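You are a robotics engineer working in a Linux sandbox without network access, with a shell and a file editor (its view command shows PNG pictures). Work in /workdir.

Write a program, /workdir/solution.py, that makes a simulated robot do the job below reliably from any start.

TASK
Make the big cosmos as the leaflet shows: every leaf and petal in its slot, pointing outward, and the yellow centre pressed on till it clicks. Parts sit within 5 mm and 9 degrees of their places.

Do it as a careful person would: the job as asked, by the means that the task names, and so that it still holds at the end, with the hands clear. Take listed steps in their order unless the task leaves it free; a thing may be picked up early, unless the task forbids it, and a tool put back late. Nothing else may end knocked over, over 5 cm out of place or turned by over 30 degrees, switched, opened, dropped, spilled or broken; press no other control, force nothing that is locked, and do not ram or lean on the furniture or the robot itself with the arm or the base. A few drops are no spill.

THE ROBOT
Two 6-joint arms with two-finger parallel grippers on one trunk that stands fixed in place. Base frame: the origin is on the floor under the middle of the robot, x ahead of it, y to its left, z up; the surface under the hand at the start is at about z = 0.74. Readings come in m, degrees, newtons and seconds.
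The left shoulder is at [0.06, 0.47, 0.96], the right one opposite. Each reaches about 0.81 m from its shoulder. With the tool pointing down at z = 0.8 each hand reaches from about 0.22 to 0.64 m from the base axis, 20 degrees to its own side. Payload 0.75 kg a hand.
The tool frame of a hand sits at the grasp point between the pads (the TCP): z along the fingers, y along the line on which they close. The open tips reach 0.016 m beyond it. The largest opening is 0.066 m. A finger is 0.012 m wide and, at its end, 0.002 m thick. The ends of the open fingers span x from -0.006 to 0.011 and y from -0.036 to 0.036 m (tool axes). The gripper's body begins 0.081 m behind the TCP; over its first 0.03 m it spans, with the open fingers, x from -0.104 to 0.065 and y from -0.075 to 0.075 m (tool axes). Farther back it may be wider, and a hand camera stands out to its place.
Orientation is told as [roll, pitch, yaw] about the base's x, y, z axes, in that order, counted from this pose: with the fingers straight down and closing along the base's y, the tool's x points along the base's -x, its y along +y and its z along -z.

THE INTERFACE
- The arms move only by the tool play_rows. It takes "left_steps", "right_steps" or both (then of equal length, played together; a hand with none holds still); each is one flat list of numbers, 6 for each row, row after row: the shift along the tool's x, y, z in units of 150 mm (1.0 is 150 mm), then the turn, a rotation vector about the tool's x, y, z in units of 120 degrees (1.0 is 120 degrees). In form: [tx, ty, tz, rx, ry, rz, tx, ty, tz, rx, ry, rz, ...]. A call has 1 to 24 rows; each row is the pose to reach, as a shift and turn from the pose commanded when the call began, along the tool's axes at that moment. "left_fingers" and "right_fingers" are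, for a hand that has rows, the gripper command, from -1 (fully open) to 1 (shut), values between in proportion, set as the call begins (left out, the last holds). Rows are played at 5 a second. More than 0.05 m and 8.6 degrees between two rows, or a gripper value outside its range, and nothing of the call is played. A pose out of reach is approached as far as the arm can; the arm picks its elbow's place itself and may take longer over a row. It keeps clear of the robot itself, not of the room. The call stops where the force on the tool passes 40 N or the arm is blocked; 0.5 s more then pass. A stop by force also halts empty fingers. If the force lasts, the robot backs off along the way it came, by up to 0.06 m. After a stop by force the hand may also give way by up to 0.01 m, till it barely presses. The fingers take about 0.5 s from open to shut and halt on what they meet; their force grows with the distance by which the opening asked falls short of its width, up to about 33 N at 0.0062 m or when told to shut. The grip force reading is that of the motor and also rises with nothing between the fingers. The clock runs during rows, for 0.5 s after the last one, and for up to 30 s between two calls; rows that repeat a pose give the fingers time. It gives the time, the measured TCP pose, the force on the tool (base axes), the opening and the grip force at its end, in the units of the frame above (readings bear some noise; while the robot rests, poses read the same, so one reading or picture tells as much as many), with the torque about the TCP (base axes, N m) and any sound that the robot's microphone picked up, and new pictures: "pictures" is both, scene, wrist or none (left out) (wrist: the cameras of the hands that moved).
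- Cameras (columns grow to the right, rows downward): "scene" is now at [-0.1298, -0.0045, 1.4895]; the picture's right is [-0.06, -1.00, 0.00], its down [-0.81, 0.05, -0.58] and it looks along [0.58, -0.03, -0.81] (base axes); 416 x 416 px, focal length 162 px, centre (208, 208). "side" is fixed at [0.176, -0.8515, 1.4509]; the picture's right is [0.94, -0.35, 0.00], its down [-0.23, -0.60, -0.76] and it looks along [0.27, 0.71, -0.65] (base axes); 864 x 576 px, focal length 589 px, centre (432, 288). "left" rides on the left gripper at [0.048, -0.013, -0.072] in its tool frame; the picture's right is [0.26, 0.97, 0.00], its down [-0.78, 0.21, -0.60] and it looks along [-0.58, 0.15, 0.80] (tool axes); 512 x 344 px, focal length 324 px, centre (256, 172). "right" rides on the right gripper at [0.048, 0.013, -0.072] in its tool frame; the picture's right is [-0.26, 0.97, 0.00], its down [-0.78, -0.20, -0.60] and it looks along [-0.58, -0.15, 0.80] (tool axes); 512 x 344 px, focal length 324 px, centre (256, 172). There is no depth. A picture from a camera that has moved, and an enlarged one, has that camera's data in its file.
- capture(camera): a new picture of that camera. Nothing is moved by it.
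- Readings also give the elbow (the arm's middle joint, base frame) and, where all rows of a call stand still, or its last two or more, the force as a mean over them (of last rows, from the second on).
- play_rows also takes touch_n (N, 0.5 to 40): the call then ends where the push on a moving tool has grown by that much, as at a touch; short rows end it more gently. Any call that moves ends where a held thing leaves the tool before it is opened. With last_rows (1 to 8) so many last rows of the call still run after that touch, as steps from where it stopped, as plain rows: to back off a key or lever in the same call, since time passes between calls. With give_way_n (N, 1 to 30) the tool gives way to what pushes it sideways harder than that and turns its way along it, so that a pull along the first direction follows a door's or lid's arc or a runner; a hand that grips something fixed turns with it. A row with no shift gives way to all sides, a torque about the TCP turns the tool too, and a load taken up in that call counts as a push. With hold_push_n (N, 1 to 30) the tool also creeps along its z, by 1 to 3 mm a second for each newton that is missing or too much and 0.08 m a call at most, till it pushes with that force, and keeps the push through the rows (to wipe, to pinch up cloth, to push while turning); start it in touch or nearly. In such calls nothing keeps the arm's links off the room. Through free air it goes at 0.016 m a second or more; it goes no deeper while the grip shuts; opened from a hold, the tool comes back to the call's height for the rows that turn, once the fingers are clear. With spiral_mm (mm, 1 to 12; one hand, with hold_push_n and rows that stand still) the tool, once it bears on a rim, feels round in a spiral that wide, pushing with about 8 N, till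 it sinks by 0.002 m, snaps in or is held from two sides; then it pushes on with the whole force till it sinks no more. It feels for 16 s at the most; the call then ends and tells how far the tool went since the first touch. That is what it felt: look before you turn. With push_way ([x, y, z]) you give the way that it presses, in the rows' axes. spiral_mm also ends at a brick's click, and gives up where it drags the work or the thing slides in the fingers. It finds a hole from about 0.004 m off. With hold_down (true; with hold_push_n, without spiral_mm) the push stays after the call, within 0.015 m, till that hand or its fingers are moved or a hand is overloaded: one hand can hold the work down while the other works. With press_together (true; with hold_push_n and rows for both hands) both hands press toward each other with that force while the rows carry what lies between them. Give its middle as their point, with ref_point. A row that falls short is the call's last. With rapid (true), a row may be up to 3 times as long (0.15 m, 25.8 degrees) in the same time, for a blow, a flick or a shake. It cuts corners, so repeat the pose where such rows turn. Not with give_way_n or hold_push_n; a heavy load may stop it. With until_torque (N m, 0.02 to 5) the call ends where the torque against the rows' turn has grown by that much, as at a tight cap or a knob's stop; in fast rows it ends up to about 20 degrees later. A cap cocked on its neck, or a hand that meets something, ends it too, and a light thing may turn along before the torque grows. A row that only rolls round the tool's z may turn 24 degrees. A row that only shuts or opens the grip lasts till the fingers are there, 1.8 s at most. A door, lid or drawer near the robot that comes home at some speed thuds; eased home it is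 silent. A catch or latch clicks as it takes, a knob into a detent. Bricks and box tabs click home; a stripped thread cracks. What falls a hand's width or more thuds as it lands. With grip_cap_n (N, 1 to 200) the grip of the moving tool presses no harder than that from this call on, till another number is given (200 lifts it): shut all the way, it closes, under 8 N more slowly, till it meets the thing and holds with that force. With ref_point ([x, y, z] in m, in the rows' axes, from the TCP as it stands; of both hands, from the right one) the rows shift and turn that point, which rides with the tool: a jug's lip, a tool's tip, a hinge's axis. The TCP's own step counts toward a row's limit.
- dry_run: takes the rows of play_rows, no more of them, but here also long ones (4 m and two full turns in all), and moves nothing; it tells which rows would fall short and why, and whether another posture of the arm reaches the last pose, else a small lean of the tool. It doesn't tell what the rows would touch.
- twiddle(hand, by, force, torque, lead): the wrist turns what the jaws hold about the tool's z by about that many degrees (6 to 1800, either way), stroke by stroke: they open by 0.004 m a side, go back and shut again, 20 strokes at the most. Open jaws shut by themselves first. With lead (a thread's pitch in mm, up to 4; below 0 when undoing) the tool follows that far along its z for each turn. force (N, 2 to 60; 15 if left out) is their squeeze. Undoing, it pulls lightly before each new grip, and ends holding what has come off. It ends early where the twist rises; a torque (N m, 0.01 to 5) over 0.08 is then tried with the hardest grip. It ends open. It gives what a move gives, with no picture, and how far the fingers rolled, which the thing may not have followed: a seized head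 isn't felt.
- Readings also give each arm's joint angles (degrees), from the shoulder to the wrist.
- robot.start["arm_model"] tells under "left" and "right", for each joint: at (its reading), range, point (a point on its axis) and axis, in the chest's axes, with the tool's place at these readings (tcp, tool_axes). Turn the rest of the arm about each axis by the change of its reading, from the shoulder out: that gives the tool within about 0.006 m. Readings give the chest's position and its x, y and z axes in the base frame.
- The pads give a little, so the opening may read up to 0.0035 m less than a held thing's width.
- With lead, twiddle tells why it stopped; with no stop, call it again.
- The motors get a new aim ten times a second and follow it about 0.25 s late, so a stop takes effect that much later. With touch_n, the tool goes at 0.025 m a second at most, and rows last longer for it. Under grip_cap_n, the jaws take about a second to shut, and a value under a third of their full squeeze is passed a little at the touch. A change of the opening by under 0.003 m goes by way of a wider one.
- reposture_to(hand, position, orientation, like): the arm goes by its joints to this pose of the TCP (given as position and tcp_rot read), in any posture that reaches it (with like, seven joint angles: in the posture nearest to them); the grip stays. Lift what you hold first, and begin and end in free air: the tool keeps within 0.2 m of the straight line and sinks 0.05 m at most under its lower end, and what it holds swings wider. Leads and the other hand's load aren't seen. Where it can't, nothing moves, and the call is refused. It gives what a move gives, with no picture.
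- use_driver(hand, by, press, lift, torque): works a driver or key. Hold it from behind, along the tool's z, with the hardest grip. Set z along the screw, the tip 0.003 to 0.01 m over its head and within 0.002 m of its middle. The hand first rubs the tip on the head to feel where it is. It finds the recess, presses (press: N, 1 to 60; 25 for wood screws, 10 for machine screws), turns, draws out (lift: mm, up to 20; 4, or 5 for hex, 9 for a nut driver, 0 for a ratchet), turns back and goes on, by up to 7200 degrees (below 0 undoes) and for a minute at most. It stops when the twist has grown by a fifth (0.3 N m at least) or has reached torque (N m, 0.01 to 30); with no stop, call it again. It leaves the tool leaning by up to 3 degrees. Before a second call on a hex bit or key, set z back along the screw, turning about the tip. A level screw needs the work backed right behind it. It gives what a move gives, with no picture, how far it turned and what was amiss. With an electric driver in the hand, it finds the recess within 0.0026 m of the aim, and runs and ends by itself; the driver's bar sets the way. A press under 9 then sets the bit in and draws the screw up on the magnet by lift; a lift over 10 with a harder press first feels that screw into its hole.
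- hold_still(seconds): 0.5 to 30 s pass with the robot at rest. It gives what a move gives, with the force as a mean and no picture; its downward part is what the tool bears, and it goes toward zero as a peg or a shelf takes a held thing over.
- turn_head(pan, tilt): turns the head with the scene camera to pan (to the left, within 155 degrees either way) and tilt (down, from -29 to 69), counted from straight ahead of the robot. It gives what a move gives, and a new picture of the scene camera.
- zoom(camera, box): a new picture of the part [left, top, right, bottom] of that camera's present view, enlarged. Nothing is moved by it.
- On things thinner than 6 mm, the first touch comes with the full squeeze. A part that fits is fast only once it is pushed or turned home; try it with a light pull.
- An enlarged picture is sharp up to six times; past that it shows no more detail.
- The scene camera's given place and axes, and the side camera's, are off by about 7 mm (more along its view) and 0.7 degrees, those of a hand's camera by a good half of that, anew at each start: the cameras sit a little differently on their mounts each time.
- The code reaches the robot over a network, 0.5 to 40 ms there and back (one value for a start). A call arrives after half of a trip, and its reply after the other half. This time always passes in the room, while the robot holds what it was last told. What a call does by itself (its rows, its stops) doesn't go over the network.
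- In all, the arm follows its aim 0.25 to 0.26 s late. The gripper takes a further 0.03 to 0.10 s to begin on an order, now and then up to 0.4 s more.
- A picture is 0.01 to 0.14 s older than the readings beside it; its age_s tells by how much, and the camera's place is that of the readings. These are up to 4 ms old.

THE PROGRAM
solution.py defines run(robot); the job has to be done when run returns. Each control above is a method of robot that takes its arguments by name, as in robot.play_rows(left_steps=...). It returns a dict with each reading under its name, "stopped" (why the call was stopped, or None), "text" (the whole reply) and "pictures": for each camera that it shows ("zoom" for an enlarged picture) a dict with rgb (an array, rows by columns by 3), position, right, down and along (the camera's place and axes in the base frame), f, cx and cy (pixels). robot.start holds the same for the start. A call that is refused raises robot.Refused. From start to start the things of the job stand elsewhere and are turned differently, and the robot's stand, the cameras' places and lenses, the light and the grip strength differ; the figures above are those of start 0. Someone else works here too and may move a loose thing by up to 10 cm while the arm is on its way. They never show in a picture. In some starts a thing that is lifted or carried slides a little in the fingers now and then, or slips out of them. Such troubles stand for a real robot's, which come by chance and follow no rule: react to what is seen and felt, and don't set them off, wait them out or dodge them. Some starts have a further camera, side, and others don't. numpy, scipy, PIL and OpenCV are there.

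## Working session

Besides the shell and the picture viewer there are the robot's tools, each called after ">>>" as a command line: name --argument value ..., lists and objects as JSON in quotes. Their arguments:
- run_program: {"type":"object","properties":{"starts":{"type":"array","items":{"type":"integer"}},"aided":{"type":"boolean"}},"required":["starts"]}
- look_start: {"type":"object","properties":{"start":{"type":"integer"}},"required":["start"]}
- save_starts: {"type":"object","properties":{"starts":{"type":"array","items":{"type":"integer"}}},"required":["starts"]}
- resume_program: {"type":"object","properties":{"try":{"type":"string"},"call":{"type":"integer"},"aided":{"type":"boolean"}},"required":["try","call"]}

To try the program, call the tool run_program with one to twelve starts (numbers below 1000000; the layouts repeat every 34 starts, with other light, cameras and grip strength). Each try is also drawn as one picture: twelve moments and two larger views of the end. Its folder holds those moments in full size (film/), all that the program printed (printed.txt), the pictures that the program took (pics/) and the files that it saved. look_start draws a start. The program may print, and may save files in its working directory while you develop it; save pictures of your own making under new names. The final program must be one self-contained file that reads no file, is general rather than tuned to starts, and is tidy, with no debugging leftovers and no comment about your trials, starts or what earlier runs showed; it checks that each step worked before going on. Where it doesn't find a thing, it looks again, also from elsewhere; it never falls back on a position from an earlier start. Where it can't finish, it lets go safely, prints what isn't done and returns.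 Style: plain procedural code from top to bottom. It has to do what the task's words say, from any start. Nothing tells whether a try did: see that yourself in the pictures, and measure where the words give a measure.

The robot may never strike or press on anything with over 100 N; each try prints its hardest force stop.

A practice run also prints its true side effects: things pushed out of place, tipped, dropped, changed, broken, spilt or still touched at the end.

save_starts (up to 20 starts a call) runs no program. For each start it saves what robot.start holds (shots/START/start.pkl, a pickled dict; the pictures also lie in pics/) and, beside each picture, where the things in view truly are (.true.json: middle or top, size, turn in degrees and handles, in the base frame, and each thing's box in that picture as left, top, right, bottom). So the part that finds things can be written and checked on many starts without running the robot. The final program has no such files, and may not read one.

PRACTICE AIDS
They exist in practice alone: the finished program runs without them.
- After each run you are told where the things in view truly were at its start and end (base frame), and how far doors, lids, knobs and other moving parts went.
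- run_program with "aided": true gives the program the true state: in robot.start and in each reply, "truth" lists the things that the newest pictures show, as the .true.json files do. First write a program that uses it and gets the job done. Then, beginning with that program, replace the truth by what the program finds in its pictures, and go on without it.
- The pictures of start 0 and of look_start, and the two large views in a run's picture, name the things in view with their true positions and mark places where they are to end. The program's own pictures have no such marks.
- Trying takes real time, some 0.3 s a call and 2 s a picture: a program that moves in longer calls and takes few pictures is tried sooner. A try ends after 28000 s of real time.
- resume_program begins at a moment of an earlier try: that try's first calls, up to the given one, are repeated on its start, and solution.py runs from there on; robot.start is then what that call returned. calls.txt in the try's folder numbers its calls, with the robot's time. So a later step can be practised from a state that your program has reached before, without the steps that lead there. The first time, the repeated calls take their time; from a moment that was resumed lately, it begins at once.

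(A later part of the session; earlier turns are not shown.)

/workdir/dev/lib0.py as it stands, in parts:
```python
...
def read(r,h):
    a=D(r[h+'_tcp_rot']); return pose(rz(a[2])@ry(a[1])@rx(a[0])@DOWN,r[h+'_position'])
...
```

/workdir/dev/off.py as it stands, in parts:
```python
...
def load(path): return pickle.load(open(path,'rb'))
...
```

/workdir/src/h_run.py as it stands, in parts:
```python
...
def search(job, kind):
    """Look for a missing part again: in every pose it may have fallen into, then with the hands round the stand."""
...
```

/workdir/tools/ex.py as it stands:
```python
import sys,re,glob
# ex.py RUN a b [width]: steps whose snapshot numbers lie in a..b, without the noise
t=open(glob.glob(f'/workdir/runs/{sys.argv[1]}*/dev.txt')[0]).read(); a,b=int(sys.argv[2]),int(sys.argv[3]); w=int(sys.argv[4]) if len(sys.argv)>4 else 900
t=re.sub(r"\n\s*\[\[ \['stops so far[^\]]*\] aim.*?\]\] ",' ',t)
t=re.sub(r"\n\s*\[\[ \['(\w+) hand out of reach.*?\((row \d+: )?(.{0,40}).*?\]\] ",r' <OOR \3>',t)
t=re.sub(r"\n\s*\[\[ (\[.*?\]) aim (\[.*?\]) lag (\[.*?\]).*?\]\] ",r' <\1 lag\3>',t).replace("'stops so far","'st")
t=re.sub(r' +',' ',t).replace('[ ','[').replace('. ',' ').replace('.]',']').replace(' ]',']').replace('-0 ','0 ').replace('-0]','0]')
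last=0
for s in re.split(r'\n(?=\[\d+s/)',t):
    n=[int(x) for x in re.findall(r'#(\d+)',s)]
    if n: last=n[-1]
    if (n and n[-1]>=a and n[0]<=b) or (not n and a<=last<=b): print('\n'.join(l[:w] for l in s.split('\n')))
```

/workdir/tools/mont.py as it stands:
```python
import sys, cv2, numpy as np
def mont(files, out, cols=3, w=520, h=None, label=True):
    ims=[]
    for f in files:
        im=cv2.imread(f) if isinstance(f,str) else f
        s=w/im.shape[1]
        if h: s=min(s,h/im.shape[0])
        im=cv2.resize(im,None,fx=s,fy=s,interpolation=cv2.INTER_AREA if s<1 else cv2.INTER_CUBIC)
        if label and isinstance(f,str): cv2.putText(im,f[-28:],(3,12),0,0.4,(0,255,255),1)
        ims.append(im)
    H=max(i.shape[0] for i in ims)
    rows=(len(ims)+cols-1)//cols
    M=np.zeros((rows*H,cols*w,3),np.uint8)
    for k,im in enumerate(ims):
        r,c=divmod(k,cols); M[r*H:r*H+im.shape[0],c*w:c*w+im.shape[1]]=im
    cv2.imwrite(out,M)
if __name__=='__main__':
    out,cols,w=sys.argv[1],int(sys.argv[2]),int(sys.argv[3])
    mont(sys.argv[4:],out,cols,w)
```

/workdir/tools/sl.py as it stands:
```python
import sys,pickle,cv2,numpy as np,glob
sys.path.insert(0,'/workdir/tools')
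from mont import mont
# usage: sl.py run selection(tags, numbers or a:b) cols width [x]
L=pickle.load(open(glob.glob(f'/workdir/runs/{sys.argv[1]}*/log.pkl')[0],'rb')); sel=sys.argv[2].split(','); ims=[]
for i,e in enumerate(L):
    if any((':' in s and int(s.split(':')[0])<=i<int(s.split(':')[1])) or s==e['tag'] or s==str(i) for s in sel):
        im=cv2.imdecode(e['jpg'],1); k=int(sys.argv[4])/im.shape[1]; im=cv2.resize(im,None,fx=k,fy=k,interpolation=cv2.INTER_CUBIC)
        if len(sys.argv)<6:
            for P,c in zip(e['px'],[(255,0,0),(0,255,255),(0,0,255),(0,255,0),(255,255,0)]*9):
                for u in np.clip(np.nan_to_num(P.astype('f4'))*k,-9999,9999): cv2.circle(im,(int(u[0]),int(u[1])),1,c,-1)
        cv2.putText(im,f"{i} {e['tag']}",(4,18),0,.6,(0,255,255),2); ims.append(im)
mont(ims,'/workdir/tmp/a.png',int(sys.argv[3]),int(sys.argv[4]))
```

```bash
cd /workdir && f() { python tools/ex.py $1 $2 $3 $4 | grep -v "SURVEY" | sed 's/held #/h/g; s/stand #/s/g' | cut -c1-$4; }; f 025_start0 305 341 420; python tools/sl.py 025_start0 306,307,308,311,313,314,316,317,319,320,321,322,323,326,327,328,332,333 6 320
```

```text
[2113s/1353] TAKE right small [563 -152] tilt47 grip -24f[-2 0 20] askew45 cost4.53 w0.579 see #305 [1.03, 0.38] [6 4 5 2 0 0] fol #306 0.88 [-3 -3 -8 -1 0 0] fol #307 0.83 [0 -1 1 1 0 -1] fol #308 0.85 [0 0 0 0 0 0] at [1 0.3 1] shut0.0 
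 !! the fingers missed the small part [1.03, 0.38] {'stand': 1.0, 'part': 0.85, 'track': 1.04} #309
[2161s/1388] TAKE right small [559 -147] tilt55 grip -78[2.5 0 18.4] askew0 cost5.03 w0.559 see #311 [0.66] [4 3 -3 -22 -6 -5] @1053
[2177s/1409] TAKE right small [560 -144] tilt57 grip -62[1.2 0 19] askew32 cost5.50 w0.581 see #312 [0.67, 0.36] [6 -4 4 -2 0 0] fol #313 0.33 [0 1 1 1 -1 0] fol #314 0.9 [0 0 0 0 0 0] at [0.6 0.9 0.1] shut10.8 h315 0.95 -61[0.1 -0.3 17.9] d [-0.9 0.4 1.1 -1.2] @1067
[2201s/1430] SET DOWN [300 -500 742] 90 @1073
[2223s/1445] TAKE right small [300 -500] tilt47 grip -24f[-2 0 20] askew0 cost3.37 w0.249 see #316 [0.95] [5 1 3 0 0 0] fol #317 0.6 [3 1 0 -1 0 0] fol #318 0.95 [0 0 -1 0 -1 0] at [0.2 1 -0.9] shut10.8 h319 0.97 -24f[-3.3 -0.2 19.5] d [0 -0.3 -0.4 -0.2] @1087
[2249s/1470] SET DOWN [550 25 742] -90
[2297s/1496] TAKE left small [549 25] tilt47 grip -95[3.3 0 17.9] askew0 cost1.44 w0.578 see #321 [0.78, 0.4] [7 -3 3 6 10 1] <OOR joint 2 at its end (1 is at the shoulder>fol #322 0.35 [2 -4 -3 -1 -1 0] <OOR joint 2 at its end (1 is at the shoulder>fol #323 0.6 [0 0 1 -3 -5 -2] <OOR joint 2 at its end (1 is at the shoulder> <OOR joint 2 at its end (1 is at the shoulder> <OOR joint 2 at its end (1 is at the shoulder>
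 !! something is in the left hand's way [0.78, 0.4] {'stand': 0.28, 'part': 0.6, 'track': 1.76} #324
[2348s/1536] TAKE left small [549 25] tilt47 grip -78[2.5 0 18.4] askew16 cost2.23 w0.593 see #326 [0.78, 0.38] [0 6 9 7 5 1] fol #327 0.5 [5 -7 -7 -1 2 -5] <[] lag[-0.5 2 -3.1 -0.1 0.5 -0.9]>fol #328 0.49 [0 -2 -2 -2 1 0] <OOR joint 2 at its end (1 is at the shoulder>fol #329 0.5 [-1 0 -1 -2 0 0] <OOR joint 2 at its end (1 is at the shoulder> <OOR joint 2 at its end (1 is at the shoulder> <OOR joint 2 at its end (1 
 !! something is in the left hand's way [0.78, 0.38] {'stand': 0.28, 'part': 0.5, 'track': 1.76} #330
[2410s/1577] TAKE left small [549 25] tilt47 grip -95[3.3 0 17.9] askew0 cost2.54 w0.578 see #332 [0.79, 0.5] [3 -2 5 11 4 2] 
 !! the small part was lost from sight [0.79, 0.5] {'stand': 0.32, 'part': 0.44, 'track': 1.77} #333
[2459s/1612] TAKE left small [549 25] tilt47 grip -78f[2.5 0 18.4] askew16 cost2.91 w0.591 see #335 [0.77, 0.45] [4 -4 3 11 6 1] fol #336 0.95 [1 -1 -1 -6 -6 -1] <[] lag[-0.4 1.8 -2.3 1.1 0.7 -1]>fol #337 0.93 [0 0 -1 0 0 0] <OOR joint 2 at its end (1 is at the shoulder> <OOR joint 2 at its end (1 is at the shoulder> <OOR joint 2 at its end (1 is at the shoulder> <OOR joint 2 at its end (1 is at the shoulder> <OOR jo
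 !! something is in the left hand's way [0.77, 0.45] {'stand': 0.36, 'part': 0.93, 'track': 1.76} #338
[2515s/1655] TAKE left small [549 25] tilt47 grip -78[2.5 0 18.4] askew16 cost3.63 w0.593 see #340 [0.75, 0.48] [2 -2 2 10 7 1] 
 !! the small part was lost from sight [0.75, 0.48] {'stand': 0.36, 'part': 0.35, 'track': 1.77} #341
```

View /workdir/tmp/a.png

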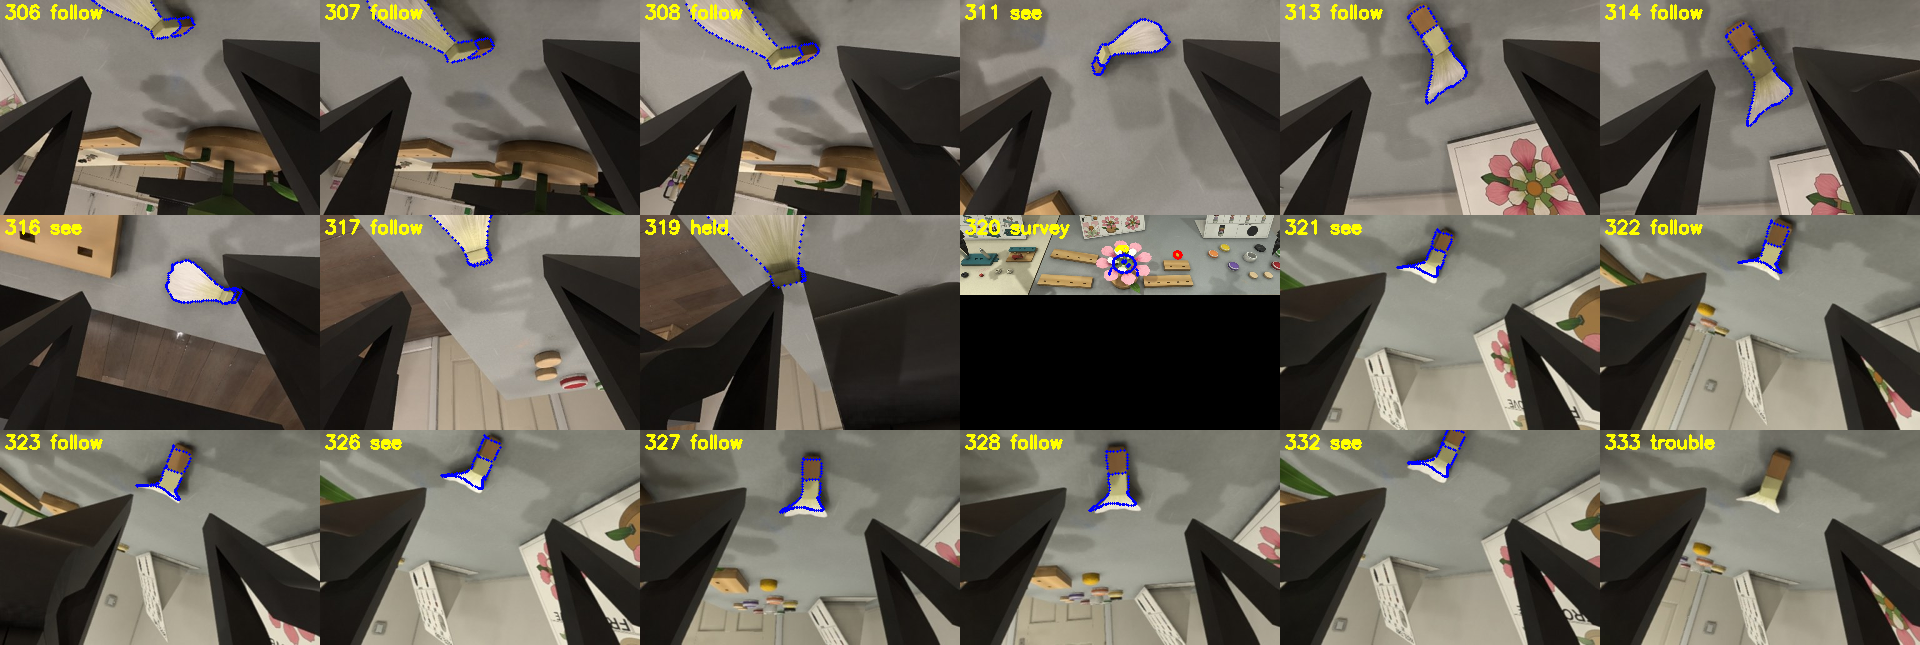

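```bash
cd /workdir && python tools/sl.py 025_start1 204,210,212,213,222,223,230,233,244,247,289,296 4 480 && cp tmp/a.png tmp/b.png && python tools/sl.py 025_start7 46,95,230,233,239,242,295,300 4 480 && python - <<'EOF'
import cv2,numpy as np
a,b=cv2.imread('/workdir/tmp/a.png'),cv2.imread('/workdir/tmp/b.png'); cv2.imwrite('/workdir/tmp/a.png',np.vstack([b,a]))
EOF
```

```text
(no output)
```

View /workdir/tmp/a.png

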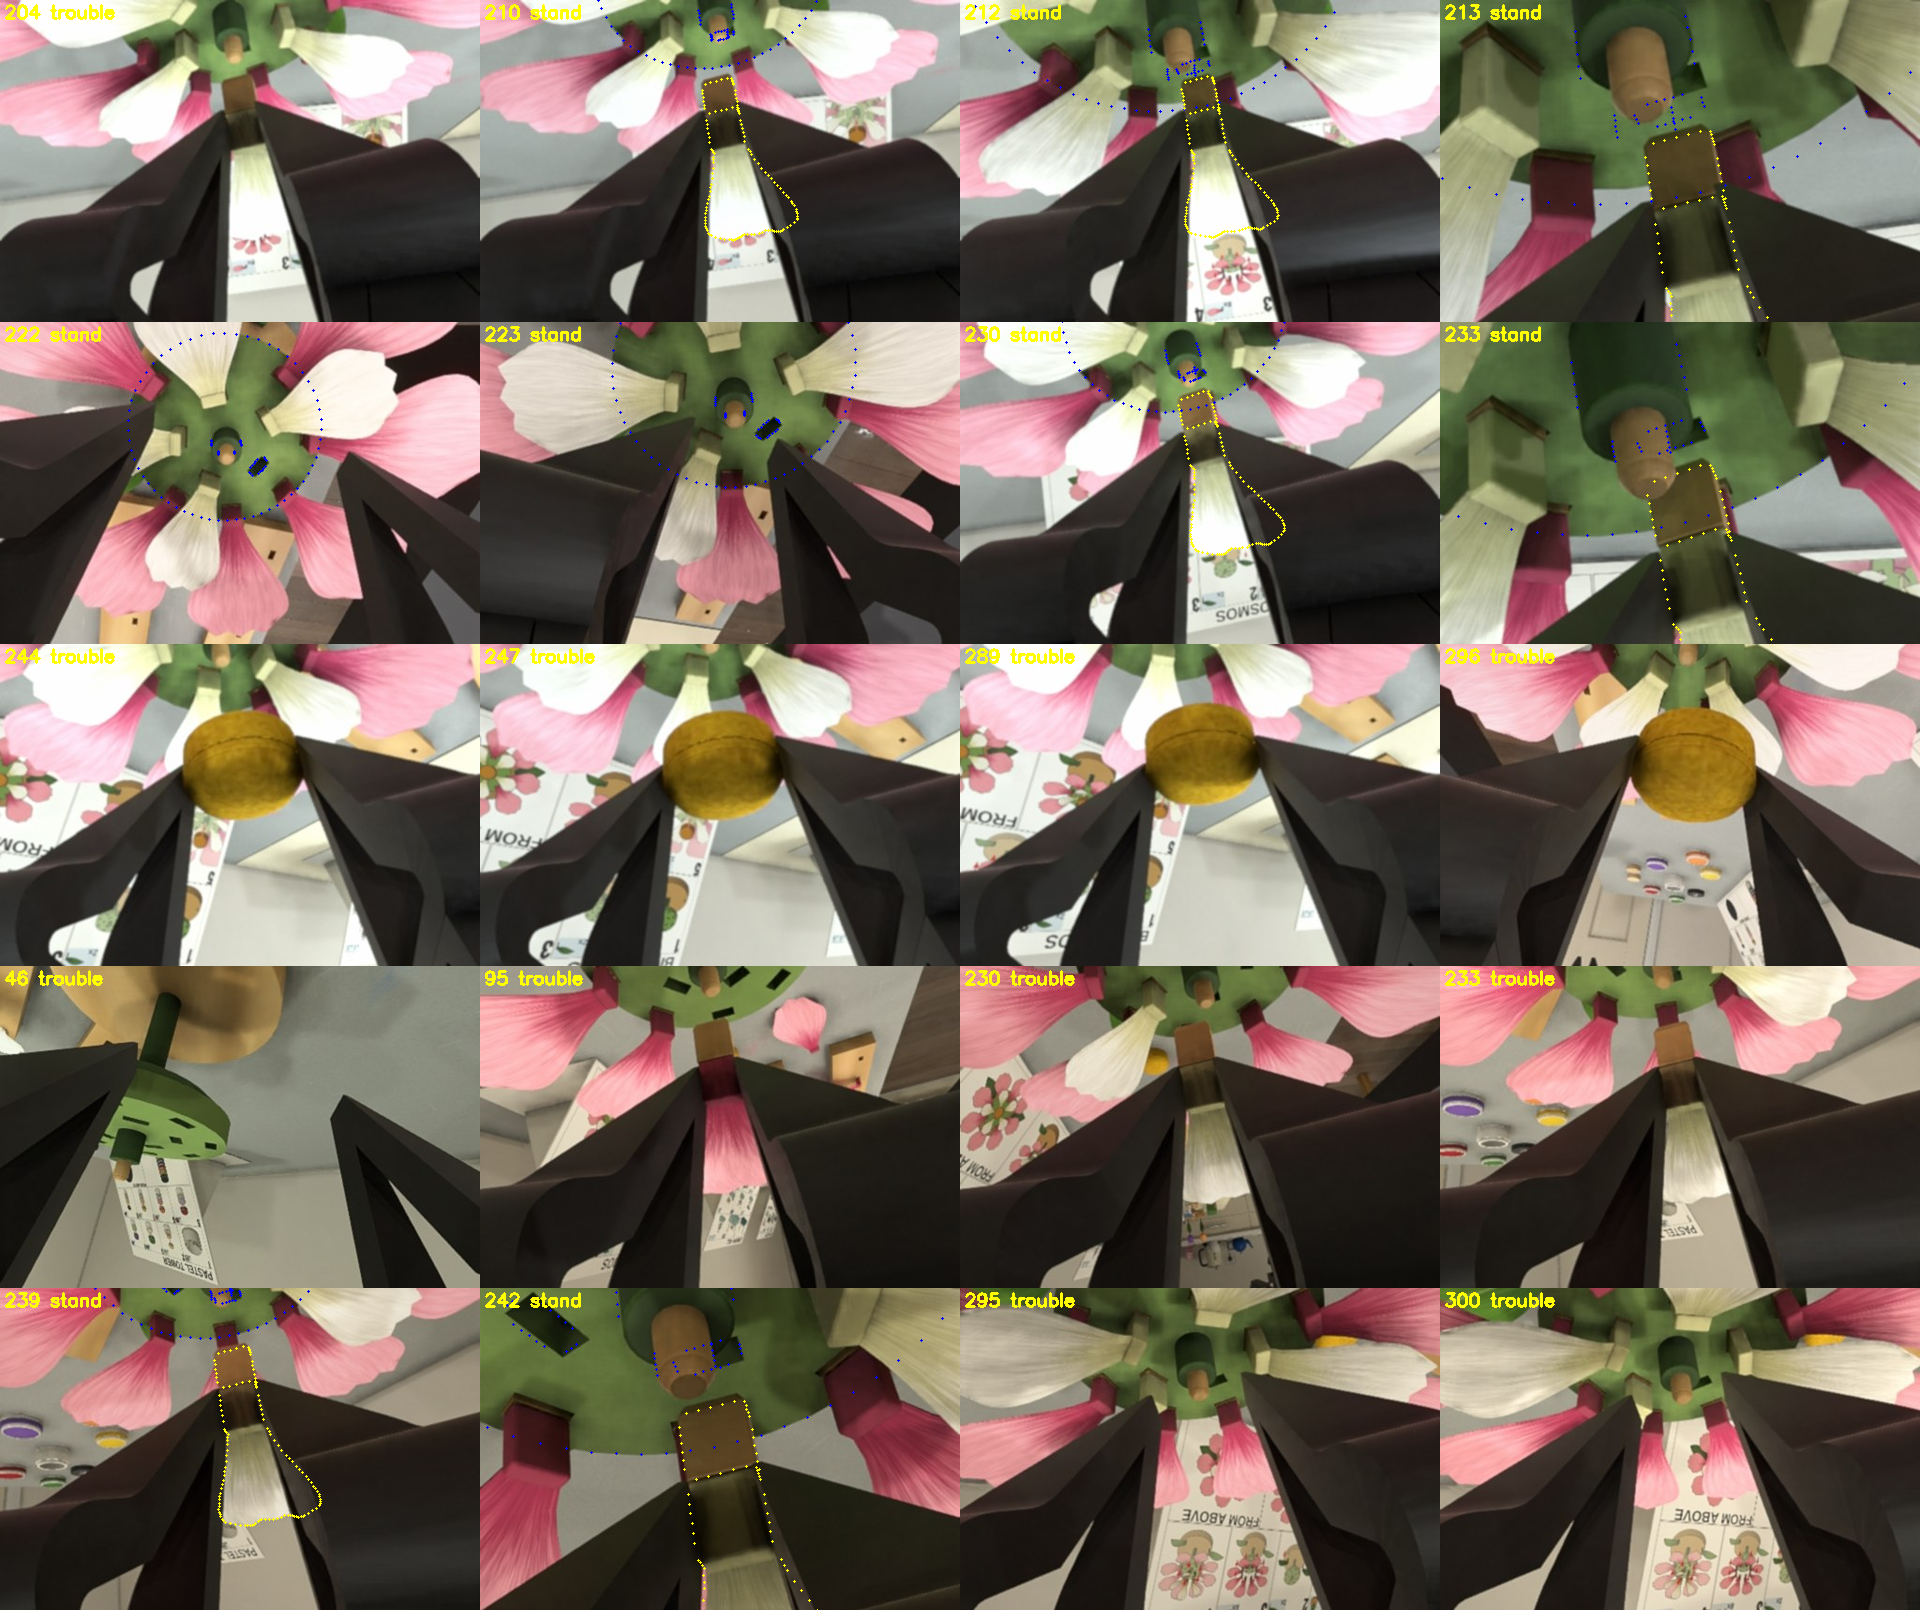

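```bash
cd /workdir && cat > tools/takes.py <<'EOF'
import sys,glob,re,numpy as np,collections
R=collections.defaultdict(list); A=collections.defaultdict(list)
for d in sorted(sum((glob.glob(f'/workdir/runs/{a}*/dev.txt') for a in sys.argv[1:]),[])):
    if '025_start8' in d: continue
    for s in re.split(r'\n(?=\[\d+s/)',open(d).read()):
        m=re.match(r'\S+ TAKE \w+ (\w+) .*?tilt(\d+) grip (-?\d+)(f?)\[ *(-?[\d.]+).*?askew(\d+) cost',s)
        if not m: continue
        o=re.search(r'shut([\d.]+)',s); h=re.search(r'held #\d+ ([\d.]+)',s); blade=float(m[5])>20
        if not o and '!!' not in s: continue
        w=float(o[1]) if o else None
        r='L' if 'lost' in s or 'not where' in s else 'J' if 'OOR' in s or 'out of reach' in s and not o else 'B' if not o else 'M' if w<4 else '.' if (9.5<w<12.3 or w>35) and h and float(h[1])>.55 else 'w'
        k='blade' if blade else 'centre' if m[1]=='centre' else m[3]+m[4]
        a=int(m[6]); R[k].append((a,r))
for k in sorted(R,key=lambda k:(k[-1]=='f',int(k.rstrip('f')) if k[-1].isdigit() or k[-1]=='f' else 999)):
    print(k.ljust(7),' | '.join(f'{lo}:'+''.join(r for a,r in R[k] if lo<=a<hi) for lo,hi in ((0,5),(5,18),(18,28),(28,38),(38,99))))
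EOF
python tools/takes.py 021 022 025; f() { python tools/ex.py $1 $2 $3 $4 | grep -v "SURVEY" | sed 's/held #/h/g; s/stand #/s/g' | cut -c1-$4; }; f 025_start7 163 182 300; f 025_start7 261 292 330;  f 025_start1 266 272 300
```

```text
-95     0:JL. | 5: | 18: | 28: | 38:
-78     0:. | 5:wJL. | 18: | 28: | 38:
-62     0:..L. | 5: | 18: | 28:. | 38:
-48     0:. | 5: | 18: | 28: | 38:
-34     0:........................... | 5:w.. | 18:..LL | 28:B | 38:
-24     0:........................ | 5:.w. | 18: | 28:L | 38:L
-14     0:.............................................L....... | 5:... | 18:.wJ | 28:. | 38:ML
-7      0:.........L | 5:B | 18:BB. | 28:. | 38:
-0      0:www | 5: | 18: | 28: | 38:
14      0:www | 5:wB | 18: | 28: | 38:
blade   0:..L......L.LLB.......L... | 5:B | 18: | 28: | 38:
centre  0:... | 5: | 18: | 28: | 38:
-78f    0: | 5:J | 18: | 28: | 38:
-48f    0:B | 5: | 18: | 28: | 38:
-34f    0:. | 5: | 18: | 28: | 38:
-24f    0:. | 5: | 18: | 28: | 38:M
-7f     0: | 5:. | 18: | 28: | 38:
-0f     0:. | 5: | 18: | 28:M | 38:
14f     0:JJ | 5: | 18: | 28: | 38:
[1217s/902] TAKE right large [375 -50] tilt27 grip -14[-2.4 0 20] askew0 cost0.22 w0.573 see #163 [0.64] [3 1 19 -10 -3 6] fol #164 0.98 [-3 -2 -16 10 3 -7] fol #165 1.0 [0 0 -1 0 0 0] fol #166 0.92 [0 0 0 0 0 0] at [0.1 -0.9 -1.2] shut10.9 h167 1.0 -14[-1.7 0 21.4] d [0.4 0 -0.2 0] @596
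[1252s/932] INSERT large 5 w0.556 
 !! the right arm was stopped: stopped in row 9 (right hand): the held thing left the tool; the commanded pose is now the measured one [0.64] {'stand': 0.91, 'part': 0.47, 'track': 1.75} #168
[1288s/943] TAKE right large [333 -44] tilt27 grip -24[-2 0 20] askew10 cost0.46 w0.521 see #170 [0.9] [-4 8 6 -3 3 -1] fol #171 0.9 [0 -1 -6 3 -2 0] fol #172 0.88 [0 0 0 0 0 0] at [-1.1 -0.7 -0.2] shut10.9 h173 0.89 -23[-1.2 -0.1 20.4] d [-0.9 0 0 -1.3] @618
[1318s/976] INSERT large 5 w0.577 <[] lag[0 -5.4 12.3 -1.3 -6.3 -2.3]>h174 0.89 d [0.2 0 -0.4 0.1] s175 0.97 tr1.76 [-1.8 -0.5 -1.5 -0.1] tw[0.4 -1 3.4] h176 0.84 d [0.5 0.2 -0.9 3.1] s178 0.84 [1.1 -0.1 0.8 0] 
 PUSH from [0 -0.8 11.9] T[0.7 -1.6 15 0 2 0] sunk [-0.5 0.3 -2.4] 6x h179 0.68 d [-0.7 0.2 1 -3.1] => True [-0.1 0.4 -15.6] T[-1.6 0.1 -9 0 2 0] s180 0.97 [0.1 0.7 -0.1 0.1] SEAT #181 [0.9, 0.67, 0.27, 0.4] proud 0.3 T[-1.2 -0.8 2.5 0 4 0] @644
 !! no large part can be taken as things stand [0.9] {'stand': 0.97, 'part': 0.4, 'track': 1.76} #182 <[] lag[-0.2 0.9 -2.2 -0.6 0.1 0.3]>
[2067s/1400] INSERT small 0 w0.556 h256 0.88 d [-0.1 0 0.2 -0.1] s257 0.73 tr0.94 [-3.8 3.4 -2.4 0] tw[0.6 -0.8 3.1] h258 1.0 d [0.6 0 -0.4 1.5] s260 0.76 [0 -1 0.3 -0.1] 
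 PUSH from [0.5 -0.2 10.2] T[1.3 -0.9 12.4 0 1 1] sunk [-0.7 0.6 -3.5] 5x h261 0.8 d [-0.5 0.1 0.2 -1.3] => True [0.2 -0.5 -14.2] T[-0.4 -0.9 -12 0 0 0] s262 0.85 [-0.3 0.6 -0.2 0.1] SEAT #263 [0.82, 0.82, 0.29, 0.24] proud 0.4 T[-1 -0.2 1.8 0 4 0] @920
[2117s/1432] TAKE right small [389 -294] tilt5 grip -7[-3.8 0 19.2] askew8 cost0.65 w0.367 see #264 [0.94, 0.25] [-2 1 4 5 2 2] 
 !! the right arm was stopped: stopped in row 18 (right hand): the force on the tool passed its limit at 55 N (the readings are from after the stop); the commanded pose is now the measured one [0.94, 0.25] {'stand': 0.85, 'part': 0.17, 'track': 0.94} #265 
[2148s/1452] TAKE right small [330 -225] tilt26 grip -7[-3.8 0 19.2] askew23 cost1.09 w0.351 see #267 [0.99, 0.37] [2 0 1 2 4 -1] fol #268 0.92 [-1 1 -1 0 0 0] fol #269 0.84 [0 0 -1 0 0 0] at [0 0.3 -0.9] shut10.9 h270 0.94 -8[-2.8 -0.5 20.4] d [0.9 0.5 0.3 -1.5] @943
[2173s/1482] INSERT small 2 w0.584 h271 0.93 d [2.4 0.2 -1 4.9] s272 1.0 tr0.75 [7.1 -5.6 1.7 5.6] tw[0.8 -1.8 3.3] h273 0.76 d [-0.3 -0.3 0.9 0.4] s275 0.96 [-0.6 -0.9 0.2 0.1] 
 PUSH from [0.8 -1.8 6.9] T[1.4 -2.3 8.4 0 1 1] sunk [-2 0.9 -0.3] 8x h276 0.84 d [-0.9 0.1 0.4 -1.8] => True [-0.6 0.7 -13.3] T[-1.3 0 -11.6 0 1 1] s277 1.0 [0.2 0.2 0.1 0.1] SEAT #278 [0.99, 0.98, 0.97, 0.23] proud 0.6 T[-0.5 0 1.8 0 4 0] @970
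[2213s/1506] TAKE right small [388 -293] tilt5 grip -34[-1.5 0 20] askew0 cost1.88 w0.288 see #279 [0.79, 0.35] [0 2 4 5 1 2] fol #280 0.97 [2 -3 -1 0 0 0] fol #281 0.96 [0 0 0 0 0 0] at [-0.4 0.5 0.9] shut10.9 h282 0.93 -34[-1.5 -0.2 19.3] d [-0.3 0.3 0.4 -0.4] @983
[2236s/1527] SET DOWN [450 -400 742] 120 @989
[2254s/1540] TAKE right small [450 -400] tilt31 grip -7[-3.8 0 19.2] askew0 cost0.55 w0.374 see #283 [1.0] [2 0 4 1 0 0] 
 !! the small part was lost from sight [1.0] {'stand': 1.0, 'part': 0.08, 'track': 0.75} #284 
 !! no small part can be taken as things stand [0.99, 0.58] {'stand': 0.12, 'part': 0.48, 'track': 1.67} #286
[2315s/1558] SLIDE to [548 -87] -35 s288 1.0 tr1.65 [2.1 -0.9 -0.8 -0.1] tw[0.3 -1.6 3.4] s289 1.0 tr0.74 [-4.2 2.8 -0.2 0.8] tw[1.6 -0.9 3.5] at [-0.4 0.2 -1] shut15.7 
[2384s/1616] TAKE right small [436 -301] tilt74 grip -34[-1.5 0 20] askew32 cost1.48 w0.338 see #291 [0.84] [-1 6 -5 -8 -10 -10] @1028
 !! no small part can be taken as things stand [0.84] {'stand': 0.52, 'part': 0.17, 'track': 1.68} #292 
[2098s/1356] SET DOWN 
 !! the right arm was stopped: stopped in row 24 (right hand): the held thing left the tool; the commanded pose is now the measured one [0.59] {'stand': 0.24, 'part': 0.4, 'track': 1.66} #267
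[2136s/1381] TAKE right centre [512 -130] tilt0 grip 13f[-0.8 1.4 4] askew0 cost0.75 w0.561 see #269 [0.97] [4 -1 1 0 0 0] fol #270 1.0 [-2 -1 -2 1 1 0] fol #271 1.0 [0 0 -1 1 0 0] at [-0.7 -0.6 -0.1] shut37.8 h272 1.0 12f[-1.1 2 3.2] d [0 0 -1 0] @915
```

```bash
cd /workdir && grep -A4 "^\[2117s" runs/025_start7/dev.txt | cut -c1-330 | tail -4;  grep -A7 "^\[2254s" runs/025_start7/dev.txt | cut -c1-330; python tools/sl.py 025_start7 264,265,283,284,291 3 500 && cp tmp/a.png tmp/b.png && python tools/sl.py 025_start7 255,266,285 1 1500 && python - <<'EOF'
import cv2,numpy as np
a,b=cv2.imread('/workdir/tmp/a.png'),cv2.imread('/workdir/tmp/b.png'); cv2.imwrite('/workdir/tmp/a.png',np.vstack([b,a[375:]]))
EOF
```

```text
  !! the right arm was stopped: stopped in row 18 (right hand): the force on the tool passed its limit at 55 N (the readings are from after the stop); the commanded pose is now the measured one [0.94, 0.25] {'stand': 0.85, 'part': 0.17, 'track': 0.94} #265
      [[ ['stops so far: 1, the hardest at 55 N'] aim [ 31.4   5.2 118.8  -4.   42.6  37.1] lag [-0.   0.1  0.1  0.  -0.4 -0.1] sag [-0.3 -0.8  0.7 -0.1 -0.5 -0. ] ]] 
      [[ ['stops so far: 1, the hardest at 55 N'] aim [ 31.5  -0.5 117.8  -3.8  48.1  36.8] lag [ 0.2 -0.8 -0.7  0.1 -0.4  0.6] sag [-0.3 -0.8  0.7 -0.1 -0.5 -0. ] ]] 
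      [[ ['stops so far: 1, the hardest at 55 N'] aim [-40.1 -10.4 113.7  -0.4  75.8  -3.1] lag [-0.5 -1.3  0.3  0.2 -0.6 -0.1] sag [-0.3 -0.8  0.7 -0.1 -0.5 -0. ] ]] 
[2254s/1540] TAKE right small [ 450. -400.] tilt31 grip -7[-3.8  0.  19.2] askew0 cost0.55 w0.374 
      [[ ['stops so far: 1, the hardest at 55 N'] aim [ 31.2  12.9 114.2 -30.7  58.9 -74.7] lag [ 0.4  0.2  0.5 -0.2 -0.4  0.4] sag [ 0.1 -0.3 -0.2  0.2 -0.3 -0. ] ]] see #283 [1.0] [ 2. -0.  4.  1. -0.  0.] 
      [[ ['stops so far: 1, the hardest at 55 N'] aim [ 27.3  20.7 120.1 -36.5  44.7 -69.3] lag [ 0.3  0.8  0.3 -0.2 -0.8  0.4] sag [ 0.4 -0.5 -0.   0.  -0.2  0.1] ]] 
  !! the small part was lost from sight [1.0] {'stand': 1.0, 'part': 0.08, 'track': 0.75} #284
      [[ ['stops so far: 1, the hardest at 55 N'] aim [ 27.3  20.7 120.1 -36.5  44.7 -69.3] lag [ 0.3  0.8  0.3 -0.2 -0.8  0.5] sag [ 0.2 -0.  -0.1 -0.  -0.5  0.2] ]] 
      [[ ['stops so far: 1, the hardest at 55 N'] aim [ 29.4  15.1 118.6 -33.2  50.  -72. ] lag [ 0.2 -0.4 -0.3  0.1 -0.8  0.1] sag [ 0.2 -0.  -0.1 -0.  -0.5  0.2] ]] 
      [[ ['stops so far: 1, the hardest at 55 N'] aim [-39.4  -9.1 112.4  -0.7  76.7  -2.3] lag [ 0.3 -0.9 -0.  -0.1 -0.7  0.6] sag [ 0.2 -0.  -0.1 -0.  -0.5  0.2] ]] 
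[2287s/1558] SURVEY #285 stand [ 534. -153.] 93 sm0.67 ce0.99 in: la [7 9 9 8 6 6 8 8] in: sm [8 9 9 9] in: le [6 3]  @1001
```

View /workdir/tmp/a.png

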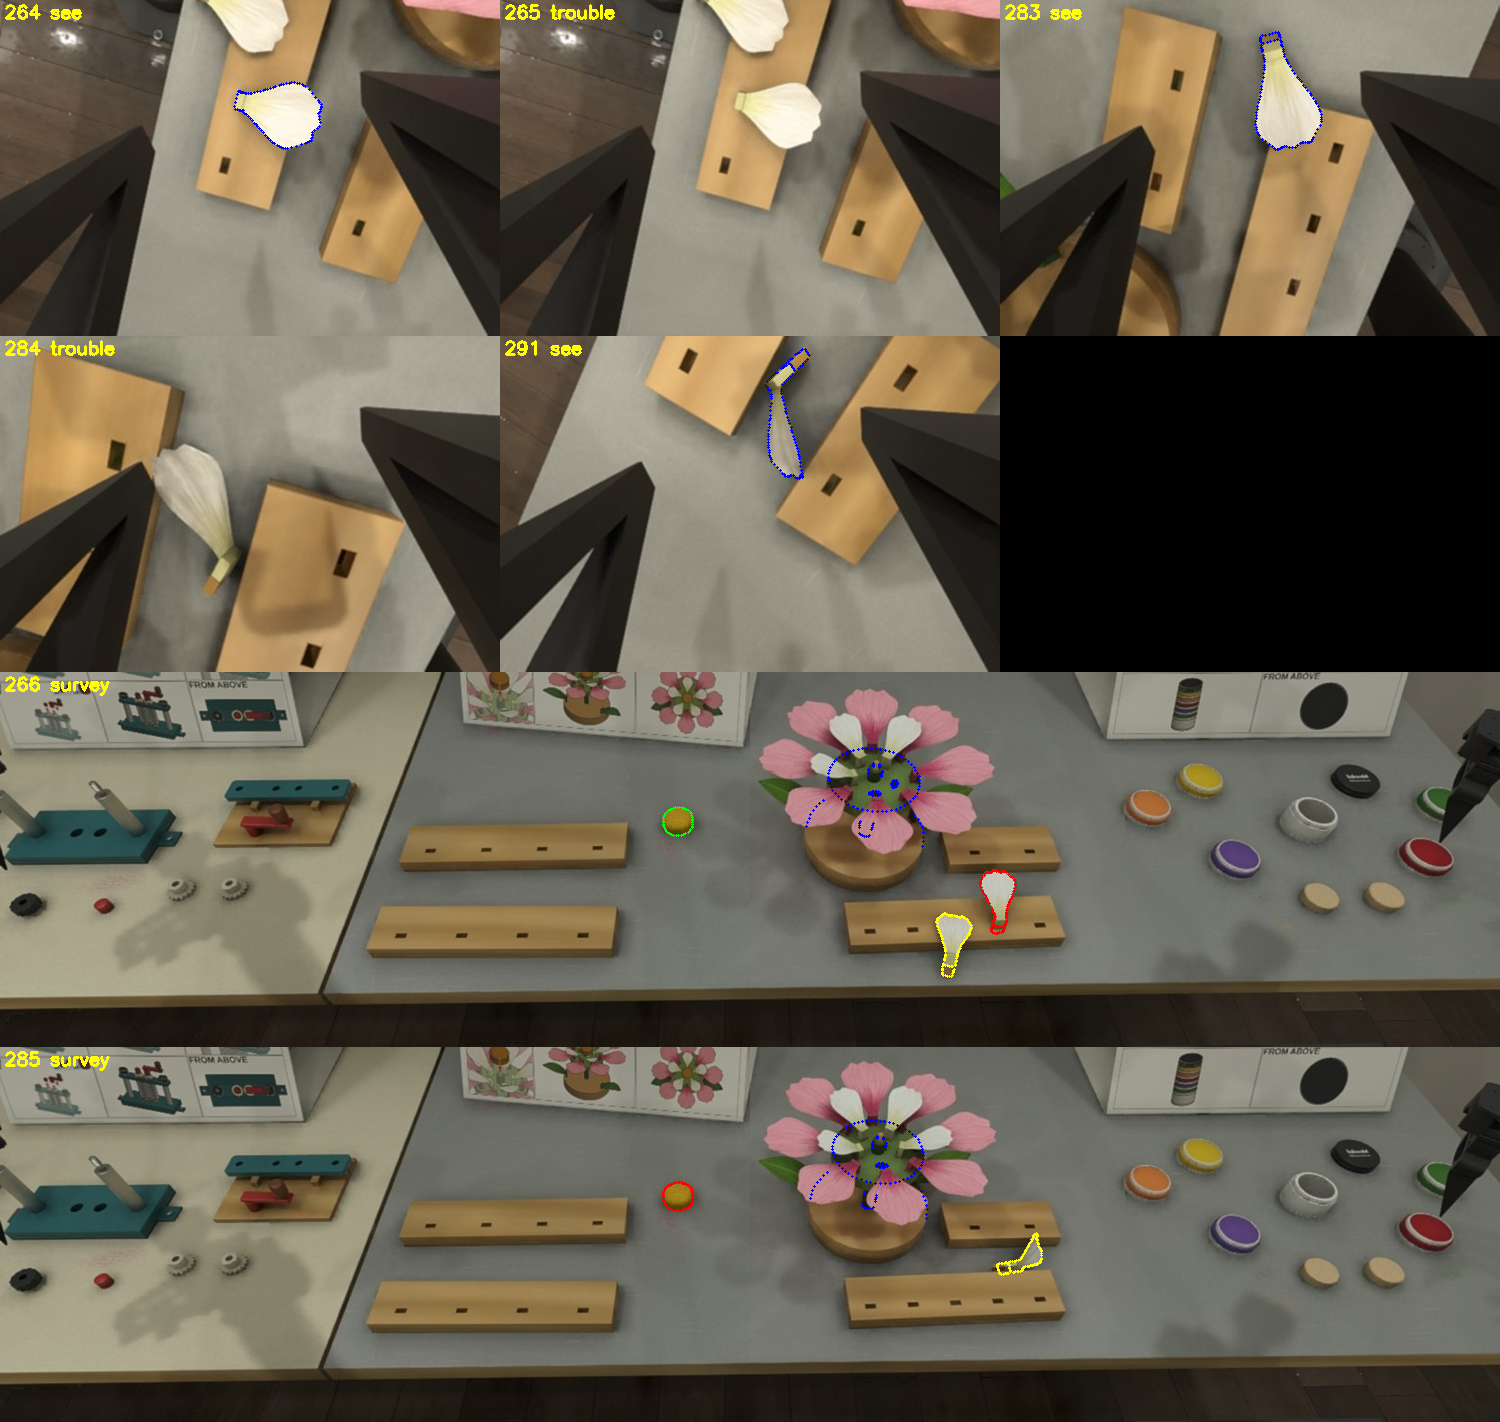

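```bash
cd /workdir && grep -B7 -A5 -m1 "did not get where" runs/025_start8/dev.txt | sed "s/\['stops so far[^]]*\]//" | cut -c1-400; python - <<'EOF'
import pickle
s=pickle.load(open('/workdir/shots/0/start.pkl','rb'))
for n in ('left','right'):
    m=s['arm_model'][n]; print(n,[ (j['range']) for j in m['joints']] if 'joints' in m else m)
EOF
grep -o "joint [0-9] at its end.*aim \[[^]]*\] lag \[[^]]*\]" runs/025_start{0,10}/dev.txt | sed 's/(1 is at the shoulder)//' | cut -d: -f2 | cut -c1-170 | awk 'NR%7==0'
```

```text
  !! the leaf part was lost from sight [0.6] {'stand': 0.99, 'part': 0.1, 'track': 2.67} #123
      [[  aim [ -17.3   16.1  159.  -169.7   33.6 -116.2] lag [ 0.5  0.8  0.1  0.1  0.5 -0.5] sag [ 0.2 -0.1 -0.2  0.1 -0.2 -0. ] ]] 
      [[  aim [ -17.1    5.   163.4 -167.7   27.6 -117.6] lag [ 0.5 -0.8  0.   0.1 -0.9 -0.4] sag [ 0.2 -0.1 -0.2  0.1 -0.2 -0. ] ]] 
      [[ ['right hand out of reach, approached as far as the arm can: row 1 (row 1: joint 4, 6 at its end (1 is at the shoulder); short by 0.007 m and 5.0 degrees)', 'stops so far: 4, the hardest at 46 N'] aim [-43.   -9.9 114.6   5.   73.7  -0.7] lag [-1.6  1.8 -4.4  9.8  2.8  4.4] sag [ 0.2 -0.1 -0.2  0.1 -0.2 -0. ] ]] 
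[1217s/956] SURVEY #124 stand [ 497. -148.] -60 le0.62 la0.94 la0.94 la0.94 la0.93 la0.92 la0.88 la0.88 la0.82 sm0.98 sm0.98 sm0.95 sm0.93 sm0.92 ce0.82 in: le [8]  @406
[1219s/956] TAKE right leaf [ 354. -562.] tilt9 grip 20f[33.  0. 37.] askew8 cost5.42 w0.247 
      [[ ['right hand out of reach, approached as far as the arm can: row 1 (row 1: joint 4, 6 at its end (1 is at the shoulder); short by 0.013 m and 8.0 degrees)', 'stops so far: 4, the hardest at 46 N'] aim [-15.4   0.2 130.6  12.7  39.7 146. ] lag [ 25.8  11.7  12.   17.3 -31.3 150.9] sag [ 0.2 -0.1 -0.2  0.1 -0.2 -0. ] ]] 
  !! the right arm did not get where it was sent [] {'stand': 0.99, 'part': 0.27, 'track': 2.67} #125
      [[  aim [-41.1 -11.6 118.4  -4.6  70.8  -5. ] lag [ 0.2 -0.1 -0.2  0.1 -0.2 -0. ] sag [ 0.2 -0.1 -0.2  0.1 -0.2 -0. ] ]] 
      [[  aim [-40.2 -13.5 113.3  -4.1  77.2  -5.5] lag [-0.1 -1.2 -0.6  0.6  0.1 -0.8] sag [ 0.2 -0.1 -0.2  0.1 -0.2 -0. ] ]] 
      [[ ['right hand out of reach, approached as far as the arm can: row 2 (row 2: joint 4, 6 at its end (1 is at the shoulder); short by 0.02 m and 8.0 degrees)', 'stops so far: 4, the hardest at 46 N'] aim [-43.   -9.9 115.5   5.   73.3  -0.7] lag [-3.   2.3  1.6  9.7 -3.8  4. ] sag [ 0.2 -0.1 -0.2  0.1 -0.2 -0. ] ]] 
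[1258s/976] SURVEY #126 stand [ 497. -148.] -60 le0.58 la0.94 la0.94 la0.93 la0.93 la0.93 la0.89 la0.88 la0.78 sm0.99 sm0.98 sm0.93 sm0.93 sm0.93 ce0.82 in: le [9]  @415
[1259s/976] TAKE right leaf [ 359. -504.] tilt36 grip 12f[33.  0. 37.] askew10 cost1.15 w0.323 
left {'at': [60.06, 11.94, 0.0, 73.02, 0.1, 95.86, 59.88], 'range': [[-175.0, 175.0], [-104.0, 70.0], [0.0, 0.0], [2.0, 178.0], [-175.0, 175.0], [-105.0, 126.0], [-175.0, 175.0]], 'point': [[0.06, 0.47, -0.048], [0.06, 0.47, 0.0], [0.06, 0.47, 0.0], [0.12, 0.3657, 0.2812], [0.2195, 0.1931, 0.2988], [0.2692, 0.1068, 0.3076], [0.2683, 0.108, 0.2028]], 'axis': [[0.0, 0.0, -1.0], [0.8666, 0.499, 0.0], [0.0, 0.0, 0.0], [0.8666, 0.499, 0.0], [-0.4971, 0.8632, -0.0879], [0.8667, 0.4989, -0.0018], [0.0087, -0.0114, 0.9999]], 'slides': [False, False, False, False, False, False, False], 'tcp': [0.2675, 0.1091, 0.1078], 'tool_axes': [[-1.0, 0.0026, 0.0079], [0.0027, 0.9999, 0.0114], [-0.0079, 0.0114, -0.9999]]}
right {'at': [43.04, 16.87, 0.0, 81.05, 0.03, 83.03, 42.75], 'range': [[-175.0, 175.0], [-104.0, 70.0], [0.0, 0.0], [2.0, 178.0], [-175.0, 175.0], [-105.0, 126.0], [-175.0, 175.0]], 'point': [[0.06, -0.47, -0.0481], [0.06, -0.47, 0.0], [0.06, -0.47, 0.0], [0.1653, -0.3717, 0.2698], [0.3101, -0.2365, 0.2423], [0.3824, -0.1689, 0.2285], [0.3811, -0.17, 0.1238]], 'axis': [[0.0, 0.0, 1.0], [-0.6825, 0.7309, 0.0], [0.0, 0.0, 0.0], [-0.6825, 0.7309, 0.0], [0.7239, 0.676, -0.1377], [-0.6824, 0.7309, 0.0006], [-0.0125, -0.0108, -0.9999]], 'slides': [False, False, False, False, False, False, False], 'tcp': [0.38, -0.1711, 0.0288], 'tool_axes': [[-0.9999, -0.0041, 0.0117], [-0.0043, 0.9999, -0.0108], [-0.0117, -0.0108, -0.9999]]}
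joint 2 at its end ; short by 0.018 m and 2.0 degrees)'] aim [-31.4  77.1  25.7 -48.   61.   73.9] lag [ -1.5   6.4 -11.2   0.4   1.   -1.4]
joint 2 at its end ; short by 0.012 m and 1.0 degrees)'] aim [ -36.    73.7   25.   -22.9   62.3 -106.7] lag [-1.   3.  -4.1  1.8  1.1 -2.3]
joint 2 at its end ; short by 0.008 m and 1.0 degrees)'] aim [-31.4  71.2  38.9 -51.5  53.2  82.4] lag [-0.7  1.  -1.4  1.4  0.1 -1.6]
joint 2 at its end ; short by 0.007 m and 0.0 degrees)', 'stops so far
```

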